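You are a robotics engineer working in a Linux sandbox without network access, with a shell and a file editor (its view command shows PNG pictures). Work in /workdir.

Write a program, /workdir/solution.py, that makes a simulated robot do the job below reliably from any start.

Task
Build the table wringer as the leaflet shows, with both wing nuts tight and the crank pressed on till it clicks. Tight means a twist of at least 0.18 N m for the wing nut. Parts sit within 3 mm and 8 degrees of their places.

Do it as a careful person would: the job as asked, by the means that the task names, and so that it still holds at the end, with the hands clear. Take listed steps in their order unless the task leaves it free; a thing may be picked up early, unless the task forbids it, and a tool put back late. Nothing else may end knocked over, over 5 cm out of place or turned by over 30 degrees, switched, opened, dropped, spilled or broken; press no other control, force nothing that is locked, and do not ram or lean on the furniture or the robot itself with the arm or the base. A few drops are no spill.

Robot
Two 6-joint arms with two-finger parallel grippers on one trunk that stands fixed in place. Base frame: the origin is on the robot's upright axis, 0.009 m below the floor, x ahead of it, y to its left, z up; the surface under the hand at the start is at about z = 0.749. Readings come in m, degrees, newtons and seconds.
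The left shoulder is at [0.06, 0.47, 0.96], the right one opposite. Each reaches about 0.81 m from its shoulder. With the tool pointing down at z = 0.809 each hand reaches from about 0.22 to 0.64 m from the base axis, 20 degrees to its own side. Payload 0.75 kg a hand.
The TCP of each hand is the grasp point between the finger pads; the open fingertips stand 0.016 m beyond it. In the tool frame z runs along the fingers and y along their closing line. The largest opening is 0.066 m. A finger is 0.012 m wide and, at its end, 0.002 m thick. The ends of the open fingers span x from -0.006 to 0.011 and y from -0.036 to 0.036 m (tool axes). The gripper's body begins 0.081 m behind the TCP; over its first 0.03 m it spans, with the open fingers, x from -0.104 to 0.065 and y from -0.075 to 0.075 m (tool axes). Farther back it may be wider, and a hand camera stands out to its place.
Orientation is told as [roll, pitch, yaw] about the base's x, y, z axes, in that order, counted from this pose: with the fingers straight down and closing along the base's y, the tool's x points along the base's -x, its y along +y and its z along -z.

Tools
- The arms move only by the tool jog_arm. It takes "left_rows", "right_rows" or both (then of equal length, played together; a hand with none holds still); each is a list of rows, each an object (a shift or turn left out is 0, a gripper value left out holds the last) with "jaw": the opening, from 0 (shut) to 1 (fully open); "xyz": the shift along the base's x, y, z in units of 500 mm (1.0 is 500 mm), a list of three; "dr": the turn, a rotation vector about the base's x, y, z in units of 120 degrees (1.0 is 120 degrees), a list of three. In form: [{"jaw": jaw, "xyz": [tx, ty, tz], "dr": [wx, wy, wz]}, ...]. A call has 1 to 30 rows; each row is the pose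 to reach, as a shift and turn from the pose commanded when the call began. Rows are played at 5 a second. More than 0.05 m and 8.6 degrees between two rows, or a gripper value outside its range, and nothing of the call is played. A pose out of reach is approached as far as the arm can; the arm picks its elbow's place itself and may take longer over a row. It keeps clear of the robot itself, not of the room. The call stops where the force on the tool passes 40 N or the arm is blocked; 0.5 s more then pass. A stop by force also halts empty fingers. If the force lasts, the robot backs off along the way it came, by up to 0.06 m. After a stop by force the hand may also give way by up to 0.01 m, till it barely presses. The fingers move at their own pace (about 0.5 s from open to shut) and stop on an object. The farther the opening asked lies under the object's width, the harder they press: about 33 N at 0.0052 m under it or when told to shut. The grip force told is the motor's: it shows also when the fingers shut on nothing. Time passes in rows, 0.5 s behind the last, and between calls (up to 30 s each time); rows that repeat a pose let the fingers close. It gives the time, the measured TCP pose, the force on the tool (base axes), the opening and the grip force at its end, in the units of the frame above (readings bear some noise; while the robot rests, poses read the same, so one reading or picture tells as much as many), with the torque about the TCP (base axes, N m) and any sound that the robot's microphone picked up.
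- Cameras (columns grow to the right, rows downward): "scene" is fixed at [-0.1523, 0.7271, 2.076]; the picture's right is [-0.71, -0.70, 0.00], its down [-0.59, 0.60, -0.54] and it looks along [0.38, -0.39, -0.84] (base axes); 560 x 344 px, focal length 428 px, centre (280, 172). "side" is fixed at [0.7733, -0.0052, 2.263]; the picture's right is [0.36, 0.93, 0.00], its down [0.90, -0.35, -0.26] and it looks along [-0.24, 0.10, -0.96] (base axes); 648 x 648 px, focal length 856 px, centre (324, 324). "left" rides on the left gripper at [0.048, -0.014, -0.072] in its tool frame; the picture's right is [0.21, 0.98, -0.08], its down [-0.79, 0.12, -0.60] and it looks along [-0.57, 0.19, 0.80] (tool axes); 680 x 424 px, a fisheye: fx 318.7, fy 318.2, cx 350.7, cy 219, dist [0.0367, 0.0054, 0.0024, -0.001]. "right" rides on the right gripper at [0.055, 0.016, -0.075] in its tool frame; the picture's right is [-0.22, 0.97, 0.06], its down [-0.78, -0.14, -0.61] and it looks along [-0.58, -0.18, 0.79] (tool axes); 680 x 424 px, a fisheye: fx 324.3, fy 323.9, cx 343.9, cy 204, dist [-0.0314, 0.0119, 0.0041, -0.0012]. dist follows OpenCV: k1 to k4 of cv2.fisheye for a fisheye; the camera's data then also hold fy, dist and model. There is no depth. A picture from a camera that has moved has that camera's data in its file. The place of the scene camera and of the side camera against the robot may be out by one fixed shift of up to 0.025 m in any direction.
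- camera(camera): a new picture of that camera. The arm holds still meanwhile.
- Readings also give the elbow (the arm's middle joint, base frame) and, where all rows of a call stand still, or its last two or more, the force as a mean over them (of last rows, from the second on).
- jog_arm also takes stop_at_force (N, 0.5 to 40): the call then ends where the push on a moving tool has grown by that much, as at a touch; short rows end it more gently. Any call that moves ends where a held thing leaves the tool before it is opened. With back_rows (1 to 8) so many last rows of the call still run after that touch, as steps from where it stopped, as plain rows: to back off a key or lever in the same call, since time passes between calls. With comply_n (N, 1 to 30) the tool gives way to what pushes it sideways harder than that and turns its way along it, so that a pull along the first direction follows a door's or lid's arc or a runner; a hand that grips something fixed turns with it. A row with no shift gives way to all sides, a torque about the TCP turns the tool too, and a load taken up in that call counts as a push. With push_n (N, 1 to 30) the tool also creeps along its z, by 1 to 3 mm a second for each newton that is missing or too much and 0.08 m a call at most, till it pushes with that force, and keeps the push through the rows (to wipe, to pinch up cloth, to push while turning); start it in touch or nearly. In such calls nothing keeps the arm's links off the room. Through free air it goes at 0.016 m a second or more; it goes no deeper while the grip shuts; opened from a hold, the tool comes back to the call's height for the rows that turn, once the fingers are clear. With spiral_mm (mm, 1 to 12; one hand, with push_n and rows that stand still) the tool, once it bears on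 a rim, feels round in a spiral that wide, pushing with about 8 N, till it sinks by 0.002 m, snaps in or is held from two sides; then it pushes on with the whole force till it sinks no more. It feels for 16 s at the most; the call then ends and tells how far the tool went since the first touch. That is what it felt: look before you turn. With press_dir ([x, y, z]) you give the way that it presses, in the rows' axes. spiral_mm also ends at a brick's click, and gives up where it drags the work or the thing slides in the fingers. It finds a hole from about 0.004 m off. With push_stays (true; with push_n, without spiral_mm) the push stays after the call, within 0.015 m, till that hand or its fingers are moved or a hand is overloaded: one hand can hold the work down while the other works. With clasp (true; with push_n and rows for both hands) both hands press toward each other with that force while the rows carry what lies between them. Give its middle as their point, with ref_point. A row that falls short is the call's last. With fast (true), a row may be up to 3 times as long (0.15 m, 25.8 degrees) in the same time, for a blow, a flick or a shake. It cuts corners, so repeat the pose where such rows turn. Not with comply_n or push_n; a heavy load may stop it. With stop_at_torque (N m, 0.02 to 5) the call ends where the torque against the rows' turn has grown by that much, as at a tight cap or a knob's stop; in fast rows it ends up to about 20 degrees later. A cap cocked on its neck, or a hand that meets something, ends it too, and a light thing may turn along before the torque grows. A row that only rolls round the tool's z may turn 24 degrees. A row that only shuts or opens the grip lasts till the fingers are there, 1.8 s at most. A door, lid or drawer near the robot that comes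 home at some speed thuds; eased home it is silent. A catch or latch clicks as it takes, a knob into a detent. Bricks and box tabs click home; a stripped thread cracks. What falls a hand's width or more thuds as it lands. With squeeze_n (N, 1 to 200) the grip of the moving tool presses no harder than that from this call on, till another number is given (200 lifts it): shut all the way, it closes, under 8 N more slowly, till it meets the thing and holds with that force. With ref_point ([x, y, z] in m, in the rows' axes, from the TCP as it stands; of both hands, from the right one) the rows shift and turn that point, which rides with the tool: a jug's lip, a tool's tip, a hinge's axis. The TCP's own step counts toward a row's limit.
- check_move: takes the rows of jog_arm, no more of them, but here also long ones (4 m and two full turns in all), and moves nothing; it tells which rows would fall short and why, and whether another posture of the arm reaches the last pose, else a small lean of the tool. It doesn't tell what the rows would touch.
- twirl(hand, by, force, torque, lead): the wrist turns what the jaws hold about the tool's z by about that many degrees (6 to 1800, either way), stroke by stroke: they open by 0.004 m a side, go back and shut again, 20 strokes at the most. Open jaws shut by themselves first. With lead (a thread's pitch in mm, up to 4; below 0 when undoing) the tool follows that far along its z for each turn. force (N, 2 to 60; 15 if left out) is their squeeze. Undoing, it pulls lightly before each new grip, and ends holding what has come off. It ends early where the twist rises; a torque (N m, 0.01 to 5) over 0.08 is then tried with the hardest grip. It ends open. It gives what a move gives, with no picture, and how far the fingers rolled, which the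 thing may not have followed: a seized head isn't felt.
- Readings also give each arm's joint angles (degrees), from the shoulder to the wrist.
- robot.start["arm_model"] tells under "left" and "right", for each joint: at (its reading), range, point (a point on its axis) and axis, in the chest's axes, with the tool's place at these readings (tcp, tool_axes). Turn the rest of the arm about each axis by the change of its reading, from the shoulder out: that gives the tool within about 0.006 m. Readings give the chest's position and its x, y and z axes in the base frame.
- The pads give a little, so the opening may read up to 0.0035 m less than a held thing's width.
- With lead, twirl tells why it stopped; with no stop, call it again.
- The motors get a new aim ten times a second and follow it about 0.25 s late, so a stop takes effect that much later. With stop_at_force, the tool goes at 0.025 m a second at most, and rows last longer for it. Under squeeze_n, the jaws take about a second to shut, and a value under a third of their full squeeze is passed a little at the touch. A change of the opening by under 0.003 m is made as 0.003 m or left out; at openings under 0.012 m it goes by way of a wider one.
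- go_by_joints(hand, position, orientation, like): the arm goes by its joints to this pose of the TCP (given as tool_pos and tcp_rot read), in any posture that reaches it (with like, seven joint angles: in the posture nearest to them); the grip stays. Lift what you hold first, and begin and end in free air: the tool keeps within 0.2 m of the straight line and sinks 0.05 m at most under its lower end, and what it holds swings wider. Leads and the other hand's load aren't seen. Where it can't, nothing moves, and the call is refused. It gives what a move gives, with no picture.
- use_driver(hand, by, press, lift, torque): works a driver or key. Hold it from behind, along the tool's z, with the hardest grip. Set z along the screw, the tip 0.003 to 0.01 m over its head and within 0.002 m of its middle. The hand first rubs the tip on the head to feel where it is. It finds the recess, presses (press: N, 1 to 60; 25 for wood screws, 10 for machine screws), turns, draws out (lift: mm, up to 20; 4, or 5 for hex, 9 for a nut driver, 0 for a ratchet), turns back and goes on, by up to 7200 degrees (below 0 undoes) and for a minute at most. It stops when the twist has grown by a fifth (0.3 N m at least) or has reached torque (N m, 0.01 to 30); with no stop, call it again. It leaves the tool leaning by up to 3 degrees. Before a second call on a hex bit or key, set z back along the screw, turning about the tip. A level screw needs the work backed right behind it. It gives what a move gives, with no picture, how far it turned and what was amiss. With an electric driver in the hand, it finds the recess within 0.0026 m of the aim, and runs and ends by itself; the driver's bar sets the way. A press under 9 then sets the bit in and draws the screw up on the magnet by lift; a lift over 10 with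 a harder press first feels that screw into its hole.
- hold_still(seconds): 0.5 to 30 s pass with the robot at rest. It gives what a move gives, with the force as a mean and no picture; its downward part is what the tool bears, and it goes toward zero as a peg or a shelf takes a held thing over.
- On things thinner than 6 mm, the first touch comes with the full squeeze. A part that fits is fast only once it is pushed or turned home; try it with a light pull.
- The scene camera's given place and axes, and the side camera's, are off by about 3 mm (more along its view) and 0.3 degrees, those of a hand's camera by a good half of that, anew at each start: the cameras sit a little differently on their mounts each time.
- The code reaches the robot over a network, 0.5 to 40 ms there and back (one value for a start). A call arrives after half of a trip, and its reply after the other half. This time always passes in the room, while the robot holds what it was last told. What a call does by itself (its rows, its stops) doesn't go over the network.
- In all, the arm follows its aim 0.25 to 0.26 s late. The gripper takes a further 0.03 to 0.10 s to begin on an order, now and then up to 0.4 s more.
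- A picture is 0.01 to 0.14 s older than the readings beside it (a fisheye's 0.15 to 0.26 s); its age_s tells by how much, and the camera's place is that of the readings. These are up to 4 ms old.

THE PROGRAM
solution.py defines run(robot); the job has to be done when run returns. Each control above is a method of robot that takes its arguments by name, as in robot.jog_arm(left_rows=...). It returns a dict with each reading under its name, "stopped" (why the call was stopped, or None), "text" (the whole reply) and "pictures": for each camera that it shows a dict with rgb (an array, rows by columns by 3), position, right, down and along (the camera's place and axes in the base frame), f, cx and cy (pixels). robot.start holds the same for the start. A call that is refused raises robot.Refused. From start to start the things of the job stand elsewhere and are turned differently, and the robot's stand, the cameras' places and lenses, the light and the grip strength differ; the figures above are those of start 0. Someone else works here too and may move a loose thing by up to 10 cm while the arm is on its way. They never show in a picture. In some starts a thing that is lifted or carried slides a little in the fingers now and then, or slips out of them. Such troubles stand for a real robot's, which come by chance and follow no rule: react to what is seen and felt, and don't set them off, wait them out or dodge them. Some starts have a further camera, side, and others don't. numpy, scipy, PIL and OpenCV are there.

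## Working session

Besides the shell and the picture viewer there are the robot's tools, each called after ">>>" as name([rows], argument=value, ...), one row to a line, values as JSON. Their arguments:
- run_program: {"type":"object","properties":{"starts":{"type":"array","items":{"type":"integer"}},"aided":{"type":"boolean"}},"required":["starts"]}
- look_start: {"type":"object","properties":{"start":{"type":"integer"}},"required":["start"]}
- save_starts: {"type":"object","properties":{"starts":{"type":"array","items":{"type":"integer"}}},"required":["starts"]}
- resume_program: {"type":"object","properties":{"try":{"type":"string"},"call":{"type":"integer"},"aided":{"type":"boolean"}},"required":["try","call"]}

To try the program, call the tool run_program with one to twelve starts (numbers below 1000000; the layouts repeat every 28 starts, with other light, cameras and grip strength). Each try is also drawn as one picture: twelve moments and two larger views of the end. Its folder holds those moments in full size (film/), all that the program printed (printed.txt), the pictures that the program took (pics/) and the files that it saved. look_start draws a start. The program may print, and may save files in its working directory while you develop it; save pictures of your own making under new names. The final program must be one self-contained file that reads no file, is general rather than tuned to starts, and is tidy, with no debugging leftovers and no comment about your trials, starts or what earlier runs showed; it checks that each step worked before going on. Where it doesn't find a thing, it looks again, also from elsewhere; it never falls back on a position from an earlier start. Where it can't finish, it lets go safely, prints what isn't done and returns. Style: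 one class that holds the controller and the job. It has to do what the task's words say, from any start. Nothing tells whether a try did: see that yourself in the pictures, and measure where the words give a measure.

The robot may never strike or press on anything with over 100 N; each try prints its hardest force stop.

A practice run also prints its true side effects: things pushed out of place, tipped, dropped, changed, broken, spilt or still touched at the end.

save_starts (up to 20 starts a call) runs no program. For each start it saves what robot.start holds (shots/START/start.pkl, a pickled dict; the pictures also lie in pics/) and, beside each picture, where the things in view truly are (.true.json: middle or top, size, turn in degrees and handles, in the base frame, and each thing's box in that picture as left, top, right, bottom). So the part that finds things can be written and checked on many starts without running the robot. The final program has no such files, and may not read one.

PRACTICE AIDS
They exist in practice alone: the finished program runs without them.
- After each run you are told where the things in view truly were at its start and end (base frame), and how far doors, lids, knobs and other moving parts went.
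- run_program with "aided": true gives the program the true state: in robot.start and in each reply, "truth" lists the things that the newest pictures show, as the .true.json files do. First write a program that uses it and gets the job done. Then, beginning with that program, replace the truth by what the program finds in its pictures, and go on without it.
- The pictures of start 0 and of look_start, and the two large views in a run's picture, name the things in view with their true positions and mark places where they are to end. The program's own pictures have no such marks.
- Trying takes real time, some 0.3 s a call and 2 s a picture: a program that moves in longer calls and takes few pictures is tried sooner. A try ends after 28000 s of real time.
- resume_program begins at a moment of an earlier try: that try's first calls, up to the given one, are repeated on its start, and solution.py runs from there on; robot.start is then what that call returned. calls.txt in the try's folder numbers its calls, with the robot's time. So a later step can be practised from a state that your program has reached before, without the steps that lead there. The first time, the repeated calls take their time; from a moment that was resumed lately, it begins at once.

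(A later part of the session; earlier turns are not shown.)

```bash
cd /workdir && cat src/j_handle.py src/i_plan.py
```

```text
    # ------------------------------------------------------------ handling

    def set_jaws(self, arm, opening, squeeze=200):
        rows = [{"jaw": float(np.clip(opening / OPEN, 0, 1))}] * (2 if squeeze == 200 else 5)
        self.note(self.robot.jog_arm(**{arm.name + "_rows": rows}, squeeze_n=squeeze))

    def withdraw(self, arm, back=0.0, up=0.0):
        """Draws the tool back along itself and up, as far as the arm reaches."""
        goal = raised(arm, solve(arm, arm.tool @ shift(z=-back)), up or 1e-6)
        self.follow(arm, paced(arm.name, np.linspace(arm.aim, goal, 9), 0.02))

    def grasp(self, leg, thing):
        arm, grip, planned = leg.arm, leg.twin @ leg.grip.pose, thing.pose
        wide = min(leg.grip.opening + 0.02, OPEN) if thing.kind.small else OPEN
        self.travel(arm, thing.pose @ grip @ shift(z=-0.07), wide)
        self.see_lying(self.look(arm), thing, True)
        if norm(gap(thing.pose @ grip, planned @ grip) / [0.02, 0.02, 0.02, 0.3, 0.3, 0.3]) > 1:
            raise Setback("it has moved")
        self.line(arm, thing.pose @ grip @ shift(z=-0.032), pace=0.02, opening=leg.grip.opening)
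        self.see_lying(self.look(arm), thing, False)
        self.settle(arm, thing.pose @ grip @ shift(z=-0.032), 3, 1)
        if self.line(arm, thing.pose @ grip, pace=0.015, free=False):
            raise Setback("the fingers ran into something")
        self.settle(arm, thing.pose @ grip, 1.3, 2, free=False)
        self.trace("grasp", None, thing, gap(arm.tool, thing.pose @ grip))
        self.set_jaws(arm, 0, 14 if thing.kind.name == "buffer" else 200)
        arm.load, arm.grip = thing, leg.grip
        aside = (inv(arm.tool) @ thing.pose @ grip)[:3, 3] * [1, 0, 1]
        arm.hold = shift(*aside) @ inv(leg.grip.pose)

    def check_load(self, arm):
        """Makes sure that the part is still held, and gives the view that shows how."""
        self.trace("width", None, arm.load, [arm.width - arm.grip.width, 0, 0, 0, 0, 0])
        if not -0.008 < arm.width - arm.grip.width < 0.005:
            raise Setback("it is not held as it should be")
        view = self.look(arm)
        self.see_load(arm, view)
        return view

    def release(self, arm):
        self.set_jaws(arm, max(arm.grip.opening, arm.width + 0.008))
        arm.load = None
        self.withdraw(arm, back=0.04)

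    def put_down(self, arm, pose, settled, checked=True):
        self.travel(arm, shift(z=0.025) @ pose @ inv(arm.hold))
        if checked:
            self.check_load(arm)
        self.settle(arm, shift(z=0.012) @ pose @ inv(arm.hold), 2, 1)
        self.line(arm, shift(z=-0.001) @ pose @ inv(arm.hold), pace=0.008, free=False)
        self.trace("down", None, arm.load, gap(arm.tool @ arm.hold, pose))
        arm.load.pose, arm.load.grudges = settled, 0
        self.release(arm)

    def set_aside(self, arm):
        """Puts the load down at a handy place, however it is held."""
        thing = arm.load
        stops, ground = self.stops_for(thing, 4), self.ground(thing)
        poses = stops.poses[:, None] @ thing.kind.twins
        places = poses[..., :2, 3]
        costs = (effort(arm, shift(z=0.003) @ poses @ inv(arm.hold), arm.width + 0.01, ground) + stops.costs[:, None]
                 + 5 * norm(places - arm.tool[:2, 3]) + 30 * np.maximum(norm(places - SHOULDER[arm.name][:2]) - 0.48, 0)
                 + 4 * (1 - poses[..., 2, :3] @ (arm.tool @ arm.hold)[2, :3]))
        if np.isinf(costs.min(initial=np.inf)):
            raise Setback("there is no room to put it down")
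        i, j = np.unravel_index(costs.argmin(), costs.shape)
        self.put_down(arm, poses[i, j], stops.poses[stops.settles[i]], False)

    def recover(self):
        """Frees the working hand after a setback: a part that is still held is put down."""
        for _ in range(3):
            arm = self.busy
            try:
                if arm and arm.load and arm.width < 1.2 * MM:
                    arm.load.pose = arm.tool @ arm.hold
                    self.lose(arm.load)
                    arm.load = None
                if arm and arm.load:
                    self.set_aside(arm)
                elif arm:
                    self.set_jaws(arm, arm.width + 0.008)
                    self.withdraw(arm, back=0.04)
                return
            except (Setback, self.robot.Refused):
                self.note(self.robot.hold_still(seconds=1))

    def line_up(self, arm, place):
        """Brings the load to a place given in the frame's axes; gives the frame's pose as seen."""
        kind = arm.load.kind
        weights = (0.35, 1.5, 1.5) if kind.name == "crank" else (1, 1, 0.35)
        for last in (False, False, True):
            base = self.see_frame(self.check_load(arm))
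            error = misfit(kind.name, inv(base) @ arm.tool @ arm.hold, place)
            self.trace("lineup", None, arm.load, error)
            if last or norm(error * [*weights, 0.04, 0.04, kind.form.radius + 0.02]) < 2.5 * MM:
                return base
            self.settle(arm, base @ place @ inv(arm.hold), 0.7 if kind.name == "crank" else 1.5, 2)

    def lower(self, arm, base, seat, *heights, pace=0.006):
        """Lowers the load to some heights over its seat; tells by how much it fell short."""
        self.line(arm, *(base @ shift(z=z) @ seat @ inv(arm.hold) for z in heights), pace=pace, free=False)
        error = gap(inv(base) @ arm.tool @ arm.hold, shift(z=heights[-1]) @ seat)
        self.trace("lower %.0f" % (heights[-1] * 1e3), None, arm.load, error)
        return error[2]

    def insert(self, arm, seat):
        """Lowers the load into the frame, trying a little to each side if it lands on top."""
        thing = arm.load
        lined_up, entry, let_go = np.array(STAGES[thing.kind.name]) * self.scale * MM
        self.travel(arm, self.frame.pose @ shift(z=lined_up + 0.012) @ seat @ inv(arm.hold))
        for aside in SIDESTEPS:
            aim = shift(*aside) @ seat
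            base = self.line_up(arm, shift(z=lined_up) @ aim)
            if (self.lower(arm, base, aim, entry + 0.003, max(entry - 0.009, let_go)) < 0.005
                    and self.lower(arm, base, seat, let_go - 0.001, pace=0.012) < 0.006):
                return self.leave_at(arm, self.frame.pose @ seat)
            self.line(arm, base @ shift(z=lined_up) @ seat @ inv(arm.hold), pace=0.015)
        raise Setback("it does not go in")

    def slip_pan_in(self, arm, seat):
        """Dips a corner of the pan into its pocket, slides it against the rim and levels the pan."""
        side = np.sign((seat @ inv(arm.hold))[1, 3])
        self.travel(arm, self.frame.pose @ shift(z=0.03) @ seat @ inv(arm.hold))
        base = self.line_up(arm, shift(z=0.018) @ seat)
        poses = [shift(x * MM, side * y * MM, z * MM) @ rx(-4 * side * tip) @ ry(1.7 * tip) @ seat
                 for x, y, z, tip in PAN_PATH]
        for p in poses:
            self.line(arm, base @ p @ inv(arm.hold), pace=0.005, free=False)
            self.trace("panpath", None, arm.load, gap(inv(base) @ arm.tool @ arm.hold, seat))
        self.leave_at(arm, self.frame.pose @ seat)

    def leave_at(self, arm, pose):
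        arm.load.pose, arm.load.placed = pose, True
        self.release(arm)

    def seat_error(self, thing):
        """How far a part is seen to lie from its seat, in the frame's axes."""
        kind, base, others = thing.kind, self.frame.pose, self.bodies(thing)
        seat, turns = seat_of(kind.name, thing.end, self.scale), turns_at_seat(kind.name)
        ends = 0 if kind.small or kind.name == "crank" else 0.1
        slack = SEAT_SLACK.get(kind.name, (2.5 if kind.small else 4, 1.5, 2.5, 1.5, 1.5, 1.5))
        views, telling, finds = [], [], []

        def about(pose):
            return expect(kind.form, pose, slack, base, pose[:3, 3])

        for end in 2 * SIDES:
            spot = apply(base @ seat, [end * ends, 0, kind.form.centre[2]])
            view = self.inspect(spot, 0.14 if kind.small else 0.17, [thing], views, ["left"])
            view.pose = base @ inv(self.see_frame(view)) @ view.pose
            views.append(view)
            found = max((track(view, about(pose), others, 300 + 900 // len(turns))
                         for pose in thing.pose @ turns), key=lambda found: found.score)
            self.trace("seated", view, thing, found)
            if found.score > 0.2 and found.count > 30 and found.weakest > 0.1:
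                telling, finds = [*telling, view], [*finds, found]
                found = max((fit(telling, about(found.pose), others) for found in finds),
                            key=lambda found: found.score + found.weakest)
                pose = nearest_twin(kind, found.pose, base @ seat)
                error = misfit(kind.name, inv(base) @ pose, seat)
                self.trace("SEAT", None, thing, error)
                if len(finds) > 1 or not ends and sits(kind, error):
                    thing.pose = pose
                    return error
        self.lose(thing)
        raise Setback("it is not seen at its seat")

    def slide_roller(self, roller, by):
        """Lifts a roller a little and moves it along its axis."""
        seats, efforts = self.seatings(roller, self.frame.pose)
        a, g, t = np.unravel_index(efforts.argmin(), efforts.shape)
        leg = Record(arm=self.arms[HANDS[a]], grip=roller.kind.grips[g], twin=roller.kind.twins[t])
        self.grasp(leg, roller)
        arm, start = leg.arm, leg.arm.tool
        along = shift(*self.frame.pose[:3, 0] * by)
        self.line(arm, shift(z=0.008) @ start, shift(z=0.008) @ along @ start, pace=0.006)
        self.settle(arm, shift(z=0.004) @ along @ start, 1, 3)
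        self.line(arm, shift(z=-0.002) @ along @ start, pace=0.006, free=False)
        roller.pose = along @ roller.pose
        self.release(arm)

    def advance(self, thing, leg):
        """Carries a part over one leg of its way."""
        self.trace("leg", None, thing, leg)
        arm = leg.arm
        thing.grudges = thing.grudges + np.array([[[1.5 * (arm is other and leg.grip is grip)] for grip in thing.kind.grips]
                                                  for other in self.arms.values()])
        self.grasp(leg, thing)
        if not leg.lifts:
            self.line(arm, leg.stop @ inv(arm.hold), pace=0.012, free=False)
            thing.pose = level(arm.tool @ arm.hold, self.table)
            return self.release(arm)
        self.withdraw(arm, up=0.045)
        if leg.grip.width is None:
            return self.set_aside(arm)
        self.check_load(arm)
        if leg.stop is not None:
            return self.put_down(arm, leg.stop, leg.settled)
        seats, efforts = self.seatings(thing, self.frame.pose)
        ways_in = {"pan": self.slip_pan_in, "wing nut": self.start_nut, "crank": self.slip_crank_on}
        ways_in.get(thing.kind.name, self.insert)(arm, seats[efforts[leg.choice].argmin()])

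    def pull_frame(self, pull):
        """Takes the frame by a post and slides it along, leading the soft joints by the load."""
        arm, frame = self.arms["left"], self.frame
        grips = rz(90 - 90 * pull.end) @ np.array([grip.pose for grip in frame.kind.grips])
        opening, poses = frame.kind.grips[0].opening, np.array([frame.pose, *pull.poses[3::3]])
        costs = (effort(arm, poses[:, None] @ grips, opening, self.ground(frame), 0).max(0)
                 + np.minimum(effort(arm, frame.pose @ grips, OPEN, self.ground(), 0.06), 20))
        grip = grips[costs.argmin()]
        self.travel(arm, frame.pose @ grip @ shift(z=-0.1), opening + 0.01)
        seen = self.see_frame(self.look(arm), 5, 2)
        self.line(arm, seen @ grip @ shift(z=-0.08), pace=0.02)
        if self.line(arm, seen @ grip, pace=0.025):
            raise Setback("the fingers ran into something")
        self.settle(arm, seen @ grip, 2, 1)
        self.set_jaws(arm, 0)
        grip = inv(level(seen, self.table)) @ arm.tool
        post = (grip @ TIP)[:3, 3]
        start, goal = apply(seen, post)[:2], apply(pull.poses[-1], post)[:2]
        way, frame.pose = unit(goal - start), level(seen, self.table)
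        force, stops = np.append(7 * way, 11), 0
        for _ in range(12 + int(norm(goal - start) / 0.01)):
            left = (goal - apply(frame.pose, post)[:2]) @ way
            if left < 0.005 or stops > 3:
                break
            target = goal - way * max(left - 0.025, 0)
            tool = towed(frame.pose, post, target[None], self.scale, 1)[0, 0] @ grip
            levers = levers_of(arm.name, solve(arm, tool))
            stops += bool(self.push(arm, tool, force))
            frame.pose = level(arm.tool @ inv(grip), self.table)
            frame.pose[:2, 3] += (arm.tool @ TIP)[:2, 3] - apply(frame.pose, post)[:2]
            lag = np.append(target - apply(frame.pose, post)[:2], 0)
            more = 0.7 * np.linalg.solve(levers.T / STIFFNESS @ levers, lag)[:2]
            self.trace("pull %.0f F%s read%s w%.0f" % (left * 1e3, force, self.reply["left_ft_force"], arm.width * 1e3), None, frame, gap(arm.tool, tool))
            force[:2] += more * min(1, 6 / norm(more))
            excess = max(norm(force[:2]) / 28, norm(levers.T / STIFFNESS @ levers @ force) / MOST_LEAD, 1)
            force = np.append(force[:2] / excess, min(force[2] + 2 * (excess > 1), 17))
        self.follow(arm, np.linspace(arm.aim, solve(arm, frame.pose @ grip), 5)[1:], free=False)
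        self.set_jaws(arm, opening + 0.015)
        self.withdraw(arm, back=0.1)
        frame.pose = level(self.see_frame(self.look(arm), 8, 3), self.table)

    def study_frame(self):
        """Looks at the frame from all round, to calibrate the left arm where it will work."""
        views, anchor = [], self.frame.pose.copy()
        for end in 3 * SIDES:
            spot = apply(anchor, np.array([end * CHEEK, 0, 130]) * self.scale * MM)
            views.append(self.inspect(spot, 0.2, [self.frame], views[-2::-2], ["left"]))
            self.sightings += self.sight(views[-1], self.see_frame(views[-1], 5, 2), anchor)
        self.recalibrate()
        return True

    # ------------------------------------------------------------ planning

    def ground(self, *without, extra=()):
        return relief([*self.bodies(*without), *extra], self.table)

    def seatings(self, thing, frame_pose):
        """The poses in which a part may sit, and the efforts by arm, grip and pose."""
        name = thing.kind.name
        lined_up, _, let_go = np.array(STAGES[name]) * self.scale * MM
        seats = seat_of(name, thing.end, self.scale) @ turns_at_seat(name)
        ground = self.ground(thing, self.frame, extra=[(self.frame.kind.form, frame_pose)])
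        efforts = grip_efforts(self.arms.values(), thing.kind, frame_pose @ short_of(name, seats, let_go),
                               ground, 0.01 + (name != "crank") * (lined_up - let_go))
        efforts[:, [not grip.seats for grip in thing.kind.grips]] = np.inf
        return (seats[:, None] @ thing.kind.twins).reshape(-1, 4, 4), efforts.reshape(*efforts.shape[:2], -1)

    def next_leg(self, thing):
        """Plans a part's way to its seat, or out of the way of the frame if that is to move."""
        if thing.pose is None:
            self.search_again(thing)
        arms, ground, clearing = list(self.arms.values()), self.ground(thing), len(self.swept) > 0
        goal = self.swept[-1] if clearing else self.frame.pose
        final = self.seatings(thing, goal)[1].min(-1)
        if np.isinf(final.min()) and not clearing:
            raise Setback("no hand can reach its seat")
        thing.pose = shift(z=max(0, self.table - corners_of(thing)[:, 2].min())) @ thing.pose
        tipped = thing.pose[2, :3] @ thing.kind.lies[0][2, :3] < 0.7
        try:
            return relay(arms, thing, self.stops_for(thing, 4 if tipped else 1),
                         np.minimum(final, 20) if clearing else final, ground,
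                         self.ground(thing, extra=[(self.frame.kind.form, goal)]), clearing)
        except Setback:
            if thing.kind.name == "bar":
                return bar_slide(arms, thing, ground, self.plot)
            if thing.kind.small or thing.kind.name == "crank":
                return odd_pinch(arms, thing, ground)
            raise

    def stops_for(self, thing, lies):
        ahead = self.ground(thing, extra=[(self.frame.kind.form, pose) for pose in self.swept[::-2]])
        return free_stops(thing.kind, ahead, self.plot, lies)

    def next_pulls(self):
        loose = [thing for thing in self.things if thing.kind.name in STAGES]
        rollers = [thing for thing in loose if "roller" in thing.kind.name]
        fixed = self.ground(self.frame, *(thing for thing in loose if "roller" not in thing.kind.name))
        return plan_tow(self.arms["left"], self.frame, self.kinds, self.scale, fixed,
                        self.ground(self.frame), self.plot, np.array([middle(t) for t in rollers]))

    def in_the_way(self):
        """The loose parts that the frame would meet or shut in, in the order to move them."""
        outer = self.frame.kind.form.corners[:8]
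        rims, found = apply_each(np.array([self.frame.pose, *self.swept]), outer), []
        for thing in self.things:
            if thing.pose is None or thing.kind.name not in STAGES or "roller" in thing.kind.name:
                continue
            points = apply(thing.pose, sketch(thing.kind.form))
            gaps = [berth(points, rim).min() for rim in rims]
            if min(gaps) < min(0.01, gaps[0] - 0.003) or gaps[-1] < min(0.03, gaps[0] - 0.003):
                found.append(thing)
            elif gaps[-1] < min(0.07, gaps[0]) or not thing.kind.small:
                later = self.ground(thing, self.frame, extra=[(self.frame.kind.form, self.swept[-1])])
                if grip_efforts(self.arms.values(), thing.kind, thing.pose, later).min() > 7:
                    found.append(thing)
        return sorted(found, key=lambda thing: (not thing.kind.small, -thing.kind.form.radius))
```

```bash
cd /workdir && cat src/h_look.py src/d_arm.py
```

```text
    # ------------------------------------------------------------ looking

    def snap(self, arm):
        """Takes a picture once the arm is at rest; the camera's place tells where it has got to."""
        time.sleep(0.25)
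        picture = self.robot.camera(camera=arm.name)["pictures"][arm.name]
        lens, camera = camera_of(picture)
        arm.joints = postures(arm.name, camera @ inv(arm.mount))
        arm.tool = biased(arm.name, arm.bias, arm.joints)
        return Record(hand=arm.name, lens=lens, joints=arm.joints, rgb=picture["rgb"], width=arm.width)

    def develop(self, view):
        arm = self.arms[view.hand]
        view.mount, view.blurred = arm.lens_shift @ arm.mount, {}
        view.pose = biased(arm.name, arm.bias, view.joints) @ view.mount
        view.light = blur((view.rgb / np.float32(255)) ** 2.2, 0.7)
        view.odds = paint_odds(view.rgb, arm.tint)
        view.clear = clear_field(view.lens, view.rgb.shape[:2], view.mount, view.width)
        return view

    def look(self, arm):
        return self.develop(self.snap(arm))

    def tune_camera(self, arm, views):
        """Learns a camera's colour cast, and its true place from the open fingers in its view."""
        arm.tint = table_tint([view.rgb for view in views])
        for view in views[:4]:
            self.develop(view)
            view.pose, view.clear = view.mount, np.ones_like(view.clear)
        prior = expect(shape(finger_solids(views[0].width / MM), 1.0), SAME, (2, 2, 2, 0.1, 0.1, 0.1))
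        arm.lens_shift = shift(*-fit(views[:4], prior, (), hunt(views[0], prior)).pose[:3, 3])

    def survey(self):
        """Views of the whole table from high up."""
        views = []
        for arm in self.arms.values():
            taken = []
            for outlook in OUTLOOKS:
                self.go_aloft(arm, outlook)
                taken.append(self.snap(arm))
            self.go_aloft(arm, PARKED)
            if arm.tint is None:
                self.tune_camera(arm, taken)
            views += map(self.develop, taken)
        return views

    def inspect(self, spot, distance=0.2, ignoring=(), away_from=(), hands=HANDS):
        """A view of a spot from about a distance, from elsewhere than the given views."""
        ground, blocking, options = self.ground(), self.bodies(*ignoring), []
        way, slope, roll, far = np.reshape(np.meshgrid(
            np.arange(0, 360, 30), (12, 32, 52), np.arange(0, 360, 45), (1, 1.35, 1.8)), (4, -1))
        cameras = shift(*spot) @ rz(way) @ ry(slope) @ shift(z=distance * far) @ DOWN @ rz(roll)
        eyes = cameras[:, :3, 3]
        hidden = sum(cast_all([(form, shift(*-spot - aside) @ pose) for form, pose in blocking],
                              unit(eyes - spot))[0] < 1 for aside in SPOT_CORNERS)
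        again = sum(np.exp(-8 * norm(unit(eyes - spot) - unit(view.pose[:3, 3] - spot)) ** 2)
                    for view in away_from)
        for arm in (self.arms[hand] for hand in hands):
            tools = cameras @ rx(-12) @ inv(arm.mount)
            clear = headroom(ground, apply_each(tools, finger_points(OPEN)))[:, 3] > 0.015
            cost = (effort(arm, tools, OPEN, ground, 0) + 4 * far + 2 * hidden + 6 * again + np.abs(slope - 25) / 20
                    + np.where(clear, norm(solve(arm, tools) - arm.joints) / 60, np.inf))
            options.append((cost.min() + 2 * (arm is not self.busy), arm, tools[cost.argmin()]))
        cost, arm, tool = min(options, key=lambda option: option[0])
        if np.isinf(cost):
            raise Setback("no camera can get to see it")
        self.travel(arm, tool, OPEN)
        return self.look(arm)

    def sight(self, view, pose, anchor, reaches=(6, 3, 2)):
        prior = expect(self.frame.kind.form, pose, (25, 25, 25, 4, 4, 4), view.pose, view.pose[:3, 3])
        found = fit([view], prior, reaches=reaches)
        if found.score > 0.33 and found.count > 120:
            seen = inv(view.pose) @ found.pose
            seen[:3, 3] /= self.scale
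            play = np.diag(np.repeat([MM, np.radians(0.2)], 3) ** 2)
            weights = np.linalg.inv(np.linalg.cholesky(np.linalg.inv(found.firmness) + play))
            return [Record(hand=view.hand, joints=view.joints, mount=view.mount, seen=seen,
                           weights=weights, anchor=anchor, pose=found.pose,
                           worth=found.score ** 3 * found.count)]
        return []

    def recalibrate(self, views=()):
        start = [*self.arms["left"].bias, *self.arms["right"].bias, self.table / MM, self.scale * 100]
        x, self.frame.pose, self.residuals = adjust(self.sightings, start)
        self.arms["left"].bias, self.arms["right"].bias = x[:22].reshape(2, 11)
        self.table, self.scale = x[22] * MM, x[23] / 100
        for view in views:
            view.pose = biased(view.hand, self.arms[view.hand].bias, view.joints) @ view.mount

    def find_frame(self, views):
        self.frame = Record(kind=make_kinds(1.0)["frame"])
        spots = grid(0.015, self.table).reshape(-1, 3)
        rough = []
        for view in views:
            guess = sweep([view], self.frame.kind.form, np.eye(4), spots, range(0, 180, 10), 1)[0]
            if guess.score > 0.4:
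                rough += self.sight(view, guess.pose, None, (25, 15, 10, 6, 3, 2))
        anchor = level(max(rough, key=lambda item: item.worth).pose, self.table)
        for item in rough:
            item.anchor = anchor
            if item.pose[:3, 0] @ anchor[:3, 0] < 0:
                item.seen, item.pose = item.seen @ rz(180), item.pose @ rz(180)
        self.sightings = [item for item in rough if norm(gap(item.pose, anchor) * [3, 3, 3, 1, 1, 1]) < 0.35]
        for _ in range(2):
            self.recalibrate(views)
            self.frame.kind = make_kinds(self.scale)["frame"]
            self.sightings = []
            for view in views:
                prior = expect(self.frame.kind.form, self.frame.pose, (4, 4, 4, 1.2, 1.2, 0.8), view.pose, view.pose[:3, 3])
                self.sightings += self.sight(view, stepped(prior, hunt(view, prior)), self.frame.pose)
        self.recalibrate(views)

    def bodies(self, *without):
        return [(thing.kind.form, thing.pose) for thing in self.things
                if thing.pose is not None and not any(thing is other for other in without)]

    def named(self, name):
        return [thing for thing in self.things if thing.kind.name == name]

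    def search_large(self, views, thing, lies=1):
        """The likeliest find of a large thing in the views."""
        kind = self.kinds[thing.kind.name]
        spots = grid(np.clip(kind.form.radius / 12, 0.005, 0.015), self.table)
        spots, yaws, sizes = spots[within(spots, self.plot, 0)], np.arange(0, kind.period, 5), [kind]
        for other in self.things:
            shared = {other.kind.name, kind.name} <= {"rest", "grey roller", "cream roller"}
            if other is not thing and other.pose is not None and not shared:
                spots = spots[berth(spots, corners_of(other)) > 0.012]
        rollers = [middle(other) for other in self.things
                   if "roller" in other.kind.name and other.pose is not None]
        if kind.name == "rest" and rollers:
            spots, yaws = spots[norm(spots - np.mean(rollers, 0)) < 0.07], np.arange(60, 121, 2)
        if kind.name == "cream roller" and rollers and thing.last_seen is None:
            spots = spots[norm(spots - rollers[0]) < 0.22]
        if kind.name == "leaflet":
            spots, yaws = spots[spots[:, 0] > self.plot[0, 3]], np.arange(-110, -69, 5)
            sizes = [make_kinds(scale)["leaflet"] for scale in (0.92, 0.98, 1.04)]
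        finds = [found for size in sizes for lie in size.lies[:lies]
                 for found in find_large(views, size, lie, spots, yaws, self.bodies(thing))]
        return sorted(finds, key=lambda found: -found.score)

    def search_small(self, views, lies=1):
        """Looks closely at the busiest spots in the views until no small part is missing."""
        small = [thing for thing in self.things if thing.kind.small and not thing.seated]
        kinds, close = [kind for kind in self.kinds.values() if kind.small], []
        if all(thing.pose is not None for thing in small):
            return
        spots = busy_spots(views, grid(0.005, self.table), self.plot, self.bodies())
        spots = list(spots[:4 + 2 * sum(thing.pose is None for thing in small)])
        while spots and any(thing.pose is None for thing in small):
            spot = spots.pop(0)
            if any(berth(spot, corners_of(t)) < 0.006 for t in small if t.pose is not None):
                continue
            showing = [view for view in close if norm(view.pose[:3, 3] - spot) < 0.27
                       and unhidden(view, spot + 2.5 * SPOT_CORNERS, self.bodies(*small))[1].all()]
            view = showing[-1] if showing else self.inspect(spot)
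            close.append(view)
            for found in identify(view, kinds, lies, spot, self.bodies())[:1]:
                same = [thing for thing in small if thing.kind is found.kind]
                away = [0 if t.pose is None else norm(middle(t) - middle(found)) for t in same]
                if found.score > 0.12 and min(away, default=1) < 0.13:
                    same[np.argmin(away)].pose = found.pose
                    same[np.argmin(away)].score = found.score

    def tell_ends(self, thing, views):
        """Settles which way round a long thing lies, looking at its ends if need be."""
        kind, others = thing.kind, self.bodies(thing)
        views = best_views(views, kind.form, thing.pose, others, 6)
        shown = sum((marks_shown(view, kind, thing.pose, others) for view in views), np.zeros((2, 2)))
        for end in (*SIDES, *SIDES, None):
            lead = np.subtract(*shown[0] / (shown[1] + 5))
            if end is None or shown[1].min() > 20 and abs(lead) > 0.2:
                break
            views.append(self.inspect(apply(thing.pose, [end * 0.14, 0, kind.marks.centre[2]]),
                                      ignoring=[thing], away_from=views[-2:]))
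            shown += marks_shown(views[-1], kind, thing.pose, others)
        thing.pose = thing.pose @ rz(180 * (lead < 0))

    def map_table(self):
        """Finds the frame, calibrates the arms on it, and finds the table and all else on it."""
        views = self.survey()
        self.find_frame(views)
        self.kinds = make_kinds(self.scale)
        self.capped_frame = shape(frame_solids() + bar_solids(POST_TOP), self.scale, 4)
        self.things = [self.frame] + [Record(kind=kind, pose=None, end=1, placed=False, seated=False, grudges=0, failures=0, last_seen=None)
                                      for kind in list(self.kinds.values())[1:] for _ in range(kind.count)]
        self.plot = find_table(views, self.frame.pose[:3, 3], self.table)
        for arm in self.arms.values():
            arm.tint = tint_within([view for view in views if view.hand == arm.name], self.plot)
        views = [self.develop(view) for view in views]
        for thing in self.things[1:]:
            for found in [] if thing.kind.small else self.search_large(views, thing)[:1]:
                if found.score > 0.65 or thing.kind.name not in STAGES:
                    thing.kind, thing.pose, thing.score = found.kind, found.pose, found.score
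                else:
                    self.confirm_large(views, thing)
        for drum in find_clutter(views, grid(0.01, self.table), self.plot, self.bodies()):
            if all(berth(middle(drum), apply(pose, form.corners)) > 0.04 for form, pose in self.bodies()):
                self.things.append(drum)
        for lies in (1, 2):
            self.search_small(views, lies)
        for thing in self.things:
            if thing.pose is not None and thing.kind.marks:
                self.tell_ends(thing, views)
        return True

    def confirm_large(self, views, thing):
        """Looks more closely at the places where the views may show a large thing."""
        for guess in self.search_large(views, thing, 2)[:4]:
            view = self.inspect(middle(guess), 0.2 + thing.kind.form.radius / 2)
            for found in self.search_large([view], thing, 2)[:1]:
                if found.score > 0.6:
                    thing.pose, thing.score = found.pose, found.score
                    return [view]
        return []

    def search_again(self, thing):
        """Looks for a lost part round its last place, and then all over the table."""
        views = []
        for wide in (False, False, True) if thing.last_seen is not None else (True,):
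            views = self.survey() if wide else [self.inspect(thing.last_seen, 0.32, away_from=views)]
            if thing.kind.small:
                self.search_small(views, 4)
            else:
                views += self.confirm_large(views, thing)
            if thing.pose is not None:
                if thing.kind.marks:
                    self.tell_ends(thing, views)
                return
        raise Setback("it is nowhere to be seen")

    def lose(self, thing):
        thing.last_seen, thing.pose = np.append(middle(thing)[:2], self.table), None
        thing.grudges, thing.placed = 0, False

    def see_lying(self, view, thing, afresh):
        """Updates where a part lies from a view close over it."""
        kind, others = thing.kind, self.bodies(thing)
        slack = ((4, 7) if kind.small else (7, 3)) if afresh else (2, 2)
        finds = [track(view, lying(kind, thing.pose, *slack), others, 600)]
        if afresh and kind.small:
            spot = np.append(middle(thing)[:2], self.table)
            for guess in identify(view, [kind], 4 if finds[0].score < 0.25 else 1, spot, others)[:1]:
                if norm(gap(nearest_twin(kind, guess.pose, finds[0].pose), finds[0].pose)) > 0.004:
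                    finds.append(fit([view], lying(kind, guess.pose, 2, 4), others))
        found = max(finds, key=lambda found: found.score)
        self.trace("lying", view, thing, found)
        if found.score < 0.15 or found.weakest < 0.08:
            self.lose(thing)
            raise Setback("it is not where it was")
        thing.pose = nearest_twin(kind, found.pose, thing.pose)

    def see_frame(self, view, millimetres=3, degrees=1):
        """Where the frame is for the arm that took a view, with that arm's small errors."""
        bar = [thing for thing in self.named("bar") if thing.seated]
        form = self.capped_frame if bar else self.frame.kind.form
        prior = expect(form, self.frame.pose, (millimetres, millimetres, 2, 0.5, 0.5, degrees))
        found = track(view, prior, self.bodies(self.frame, *bar), 300 if millimetres < 4 else 1500)
        self.trace("frame", view, self.frame, found)
        if found.score < 0.15:
            raise Setback("the frame is not where it was")
        return found.pose

    def see_load(self, arm, view):
        """Updates how a part sits in the fingers, where it may have slid."""
        thing, tips = arm.load, arm.tool @ TIP
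        slack = np.array([2.5, 0.5, 2.5, 4 if thing.kind.name in ("pan", "crank") else 1.2,
                          6 if thing.kind.small else 3, 1.5])
        slips = (-0.009, 0, 0.009)
        if thing.kind.name == "pan" and abs(arm.hold[0, 0]) > 0.7:   # its ends are out of view
            slack[0], slips = 0.3, (0,)
        finds = [track(view, expect(thing.kind.form, arm.tool @ shift(x) @ arm.hold, slack * more, tips, tips[:3, 3]),
                       self.bodies(thing), 800)
                 for x, more in ((0, 1), *((x, (1.3, 1, 2, 1, 1.5, 1)) for x in slips))]
        found = max(finds, key=lambda found: (found.score + found.weakest) * (1 + 0.25 * (found is finds[0])))
        self.trace("load", view, thing, found)
        if found.score < 0.13:
            raise Setback("it has slipped in the fingers")
        thing.pose, arm.hold = found.pose, inv(arm.tool) @ found.pose

# ---------------------------------------------------------------- the arms

HANDS = ("left", "right")
SHOULDER = {"left": np.array([0.06, 0.47, 0.96]), "right": np.array([0.06, -0.47, 0.96])}
OUTWARD = {"left": 1, "right": -1}
UPPER_ARM, FOREARM, HAND, ELBOW_BEND = 0.3059, 0.3, 0.1997, 11.23
JOINT_LOW = np.array([-100.0, -95, 24, -168, 14, -168])
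JOINT_HIGH = np.array([100.0, 66, 165, 168, 121, 168])
OPEN = 66 * MM
PLAY = np.array([0.13, 0.65, 0.45, 0.22, 0.18, 0.12])   # degrees that friction holds a joint back
STIFFNESS = np.array([70, 330, 260, 77, 130, 8.0])      # N m for a radian


def forward(hand, joints):
    """Pose of the tool for six joint angles."""
    waist, shoulder, elbow, twist, pitch, roll = np.moveaxis(joints, -1, 0)
    return (shift(*SHOULDER[hand]) @ rz(waist) @ ry(shoulder + ELBOW_BEND) @ shift(z=UPPER_ARM)
            @ ry(elbow - ELBOW_BEND) @ shift(z=FOREARM) @ rz(twist) @ ry(pitch) @ rz(roll)
            @ shift(z=HAND))


def postures(hand, poses):
    """Joint angles that reach the poses; the elbow is straight where they are too far."""
    wrist = poses[..., :3, 3] - HAND * poses[..., :3, 2] - SHOULDER[hand]
    bend = np.arccos(np.clip((norm(wrist) ** 2 - UPPER_ARM ** 2 - FOREARM ** 2)
                             / (2 * UPPER_ARM * FOREARM), -1, 1))
    waist = np.arctan2(wrist[..., 1], wrist[..., 0])
    lean = (np.arctan2(norm(wrist[..., :2]), wrist[..., 2])
            - np.arctan2(FOREARM * np.sin(bend), UPPER_ARM + FOREARM * np.cos(bend)))
    cw, sw, cf, sf = np.cos(waist), np.sin(waist), np.cos(lean + bend), np.sin(lean + bend)
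    forearm = np.stack([cw * cf, sw * cf, -sf, -sw, cw, 0 * cw, cw * sf, sw * sf, cf], -1)
    m = forearm.reshape(*waist.shape, 3, 3) @ poses[..., :3, :3]
    joints = [waist, lean, bend, np.arctan2(m[..., 1, 2], m[..., 0, 2]),
              np.arccos(np.clip(m[..., 2, 2], -1, 1)), np.arctan2(m[..., 2, 1], -m[..., 2, 0])]
    return np.degrees(np.stack(joints, -1)) + [0, -ELBOW_BEND, ELBOW_BEND, 0, 0, 0]


def levers_of(hand, joints):
    """How far the fingertips move for a radian of each joint."""
    tips = (forward(hand, joints + np.vstack([np.zeros(6), np.eye(6) / 100])) @ TIP)[:, :3, 3]
    return (tips[1:] - tips[0]) / np.radians(0.01)


def leeway(joints):
    """Degrees left to the nearest joint limit."""
    return np.minimum(joints - JOINT_LOW, JOINT_HIGH - joints).min(-1)


def paced(hand, path, pace):
    """Postures along a path of postures, about pace apart, that start and end gently."""
    poses = forward(hand, path)
    steps = np.maximum(norm(np.diff(poses[:, :3, 3], axis=0)),
                       0.25 * norm(np.diff(poses[:, :3, :3], axis=0)).max(1))
    way = np.concatenate([[0], np.cumsum(steps + 1e-9)])
    count = int(np.ceil(way[-1] / pace + min(1.5, 2 * way[-1] / pace)))
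    ramp = np.minimum(1, 0.3 + 0.4 * np.arange(count))
    marks = np.cumsum(np.minimum(ramp, ramp[::-1] ** 1.6))
    return np.column_stack([np.interp(marks / marks[-1] * way[-1], way, q) for q in path.T])


def read_tool(reply, hand):
    roll, pitch, yaw = reply[hand + "_tcp_rot"]
    return shift(*reply[hand + "_tool_pos"]) @ rz(yaw) @ ry(pitch) @ rx(roll) @ DOWN


def polar(hand, azimuth, radius, height, tilt=0.0, roll=0.0):
    """A tool pose given round the hand's shoulder; tilt leans the fingers outward."""
    return (shift(*SHOULDER[hand][:2]) @ rz(azimuth) @ shift(radius, 0, height) @ ry(-tilt)
            @ rz(roll) @ DOWN)


# An arm's bias: six joint offsets and two tilts of its base in degrees, the base's shift in mm.
BIAS_SPREAD = np.array([1.5, 1.2, 1.2, 3, 2.5, 3, 0.6, 0.6, 4, 4, 3])


def stand(hand, bias):
    return (shift(*(SHOULDER[hand] + bias[8:] * MM)) @ rx(bias[6]) @ ry(bias[7])
            @ shift(*-SHOULDER[hand]))


def biased(hand, bias, joints):
    """Where the tool truly is when the joints read as given."""
    return stand(hand, bias) @ forward(hand, joints + bias[:6])


def solve(arm, poses):
    """What the joints read when the tool truly is at the poses."""
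    return postures(arm.name, inv(stand(arm.name, arm.bias)) @ poses) - arm.bias[:6]


def adjust(sightings, start):
    """Both arms' biases, the table's height and the kit's scale that best explain the sightings.

    Each sighting is the pose, in a hand's camera, of a thing that stood still at its anchor.
    """
    anchors = list({id(item.anchor): item.anchor for item in sightings}.values())

    def errors(x):
        places = {id(anchor): shift(a * MM, b * MM, x[22] * MM - anchor[2, 3]) @ anchor @ rz(c)
                  for anchor, (a, b, c) in zip(anchors, x[24:].reshape(-1, 3))}
        out = []
        for item in sightings:
            bias = x[:22].reshape(2, 11)[HANDS.index(item.hand)]
            seen = item.seen.copy()
            seen[:3, 3] *= x[23] / 100
            camera = biased(item.hand, bias, item.joints) @ item.mount
            out.append(item.weights @ gap(inv(camera) @ places[id(item.anchor)] @ inv(seen),
                                          np.eye(4)))
        return np.array(out), places[id(anchors[-1])]

    x = np.concatenate([start, np.zeros(3 * len(anchors))])
    usual = np.concatenate([np.zeros(22), [740, 100], np.zeros(3 * len(anchors))])
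    firmness = np.concatenate([BIAS_SPREAD, BIAS_SPREAD, [10, 6], [100] * 3 * len(anchors)]) ** -2.0
    for width in (1000, 30, 12, 6, 4, 4, 4):
        error = errors(x)[0]
        slopes = np.array([(errors(x + 1e-3 * e)[0] - error).ravel() / 1e-3 for e in np.eye(len(x))])
        pull = slopes * np.repeat(1 / (1 + (norm(error) / width) ** 2), 6)
        x = x - np.linalg.solve(pull @ slopes.T + np.diag(firmness),
                                pull @ error.ravel() + firmness * (x - usual))
    return x[:24], errors(x)[1], norm(errors(x)[0])
```

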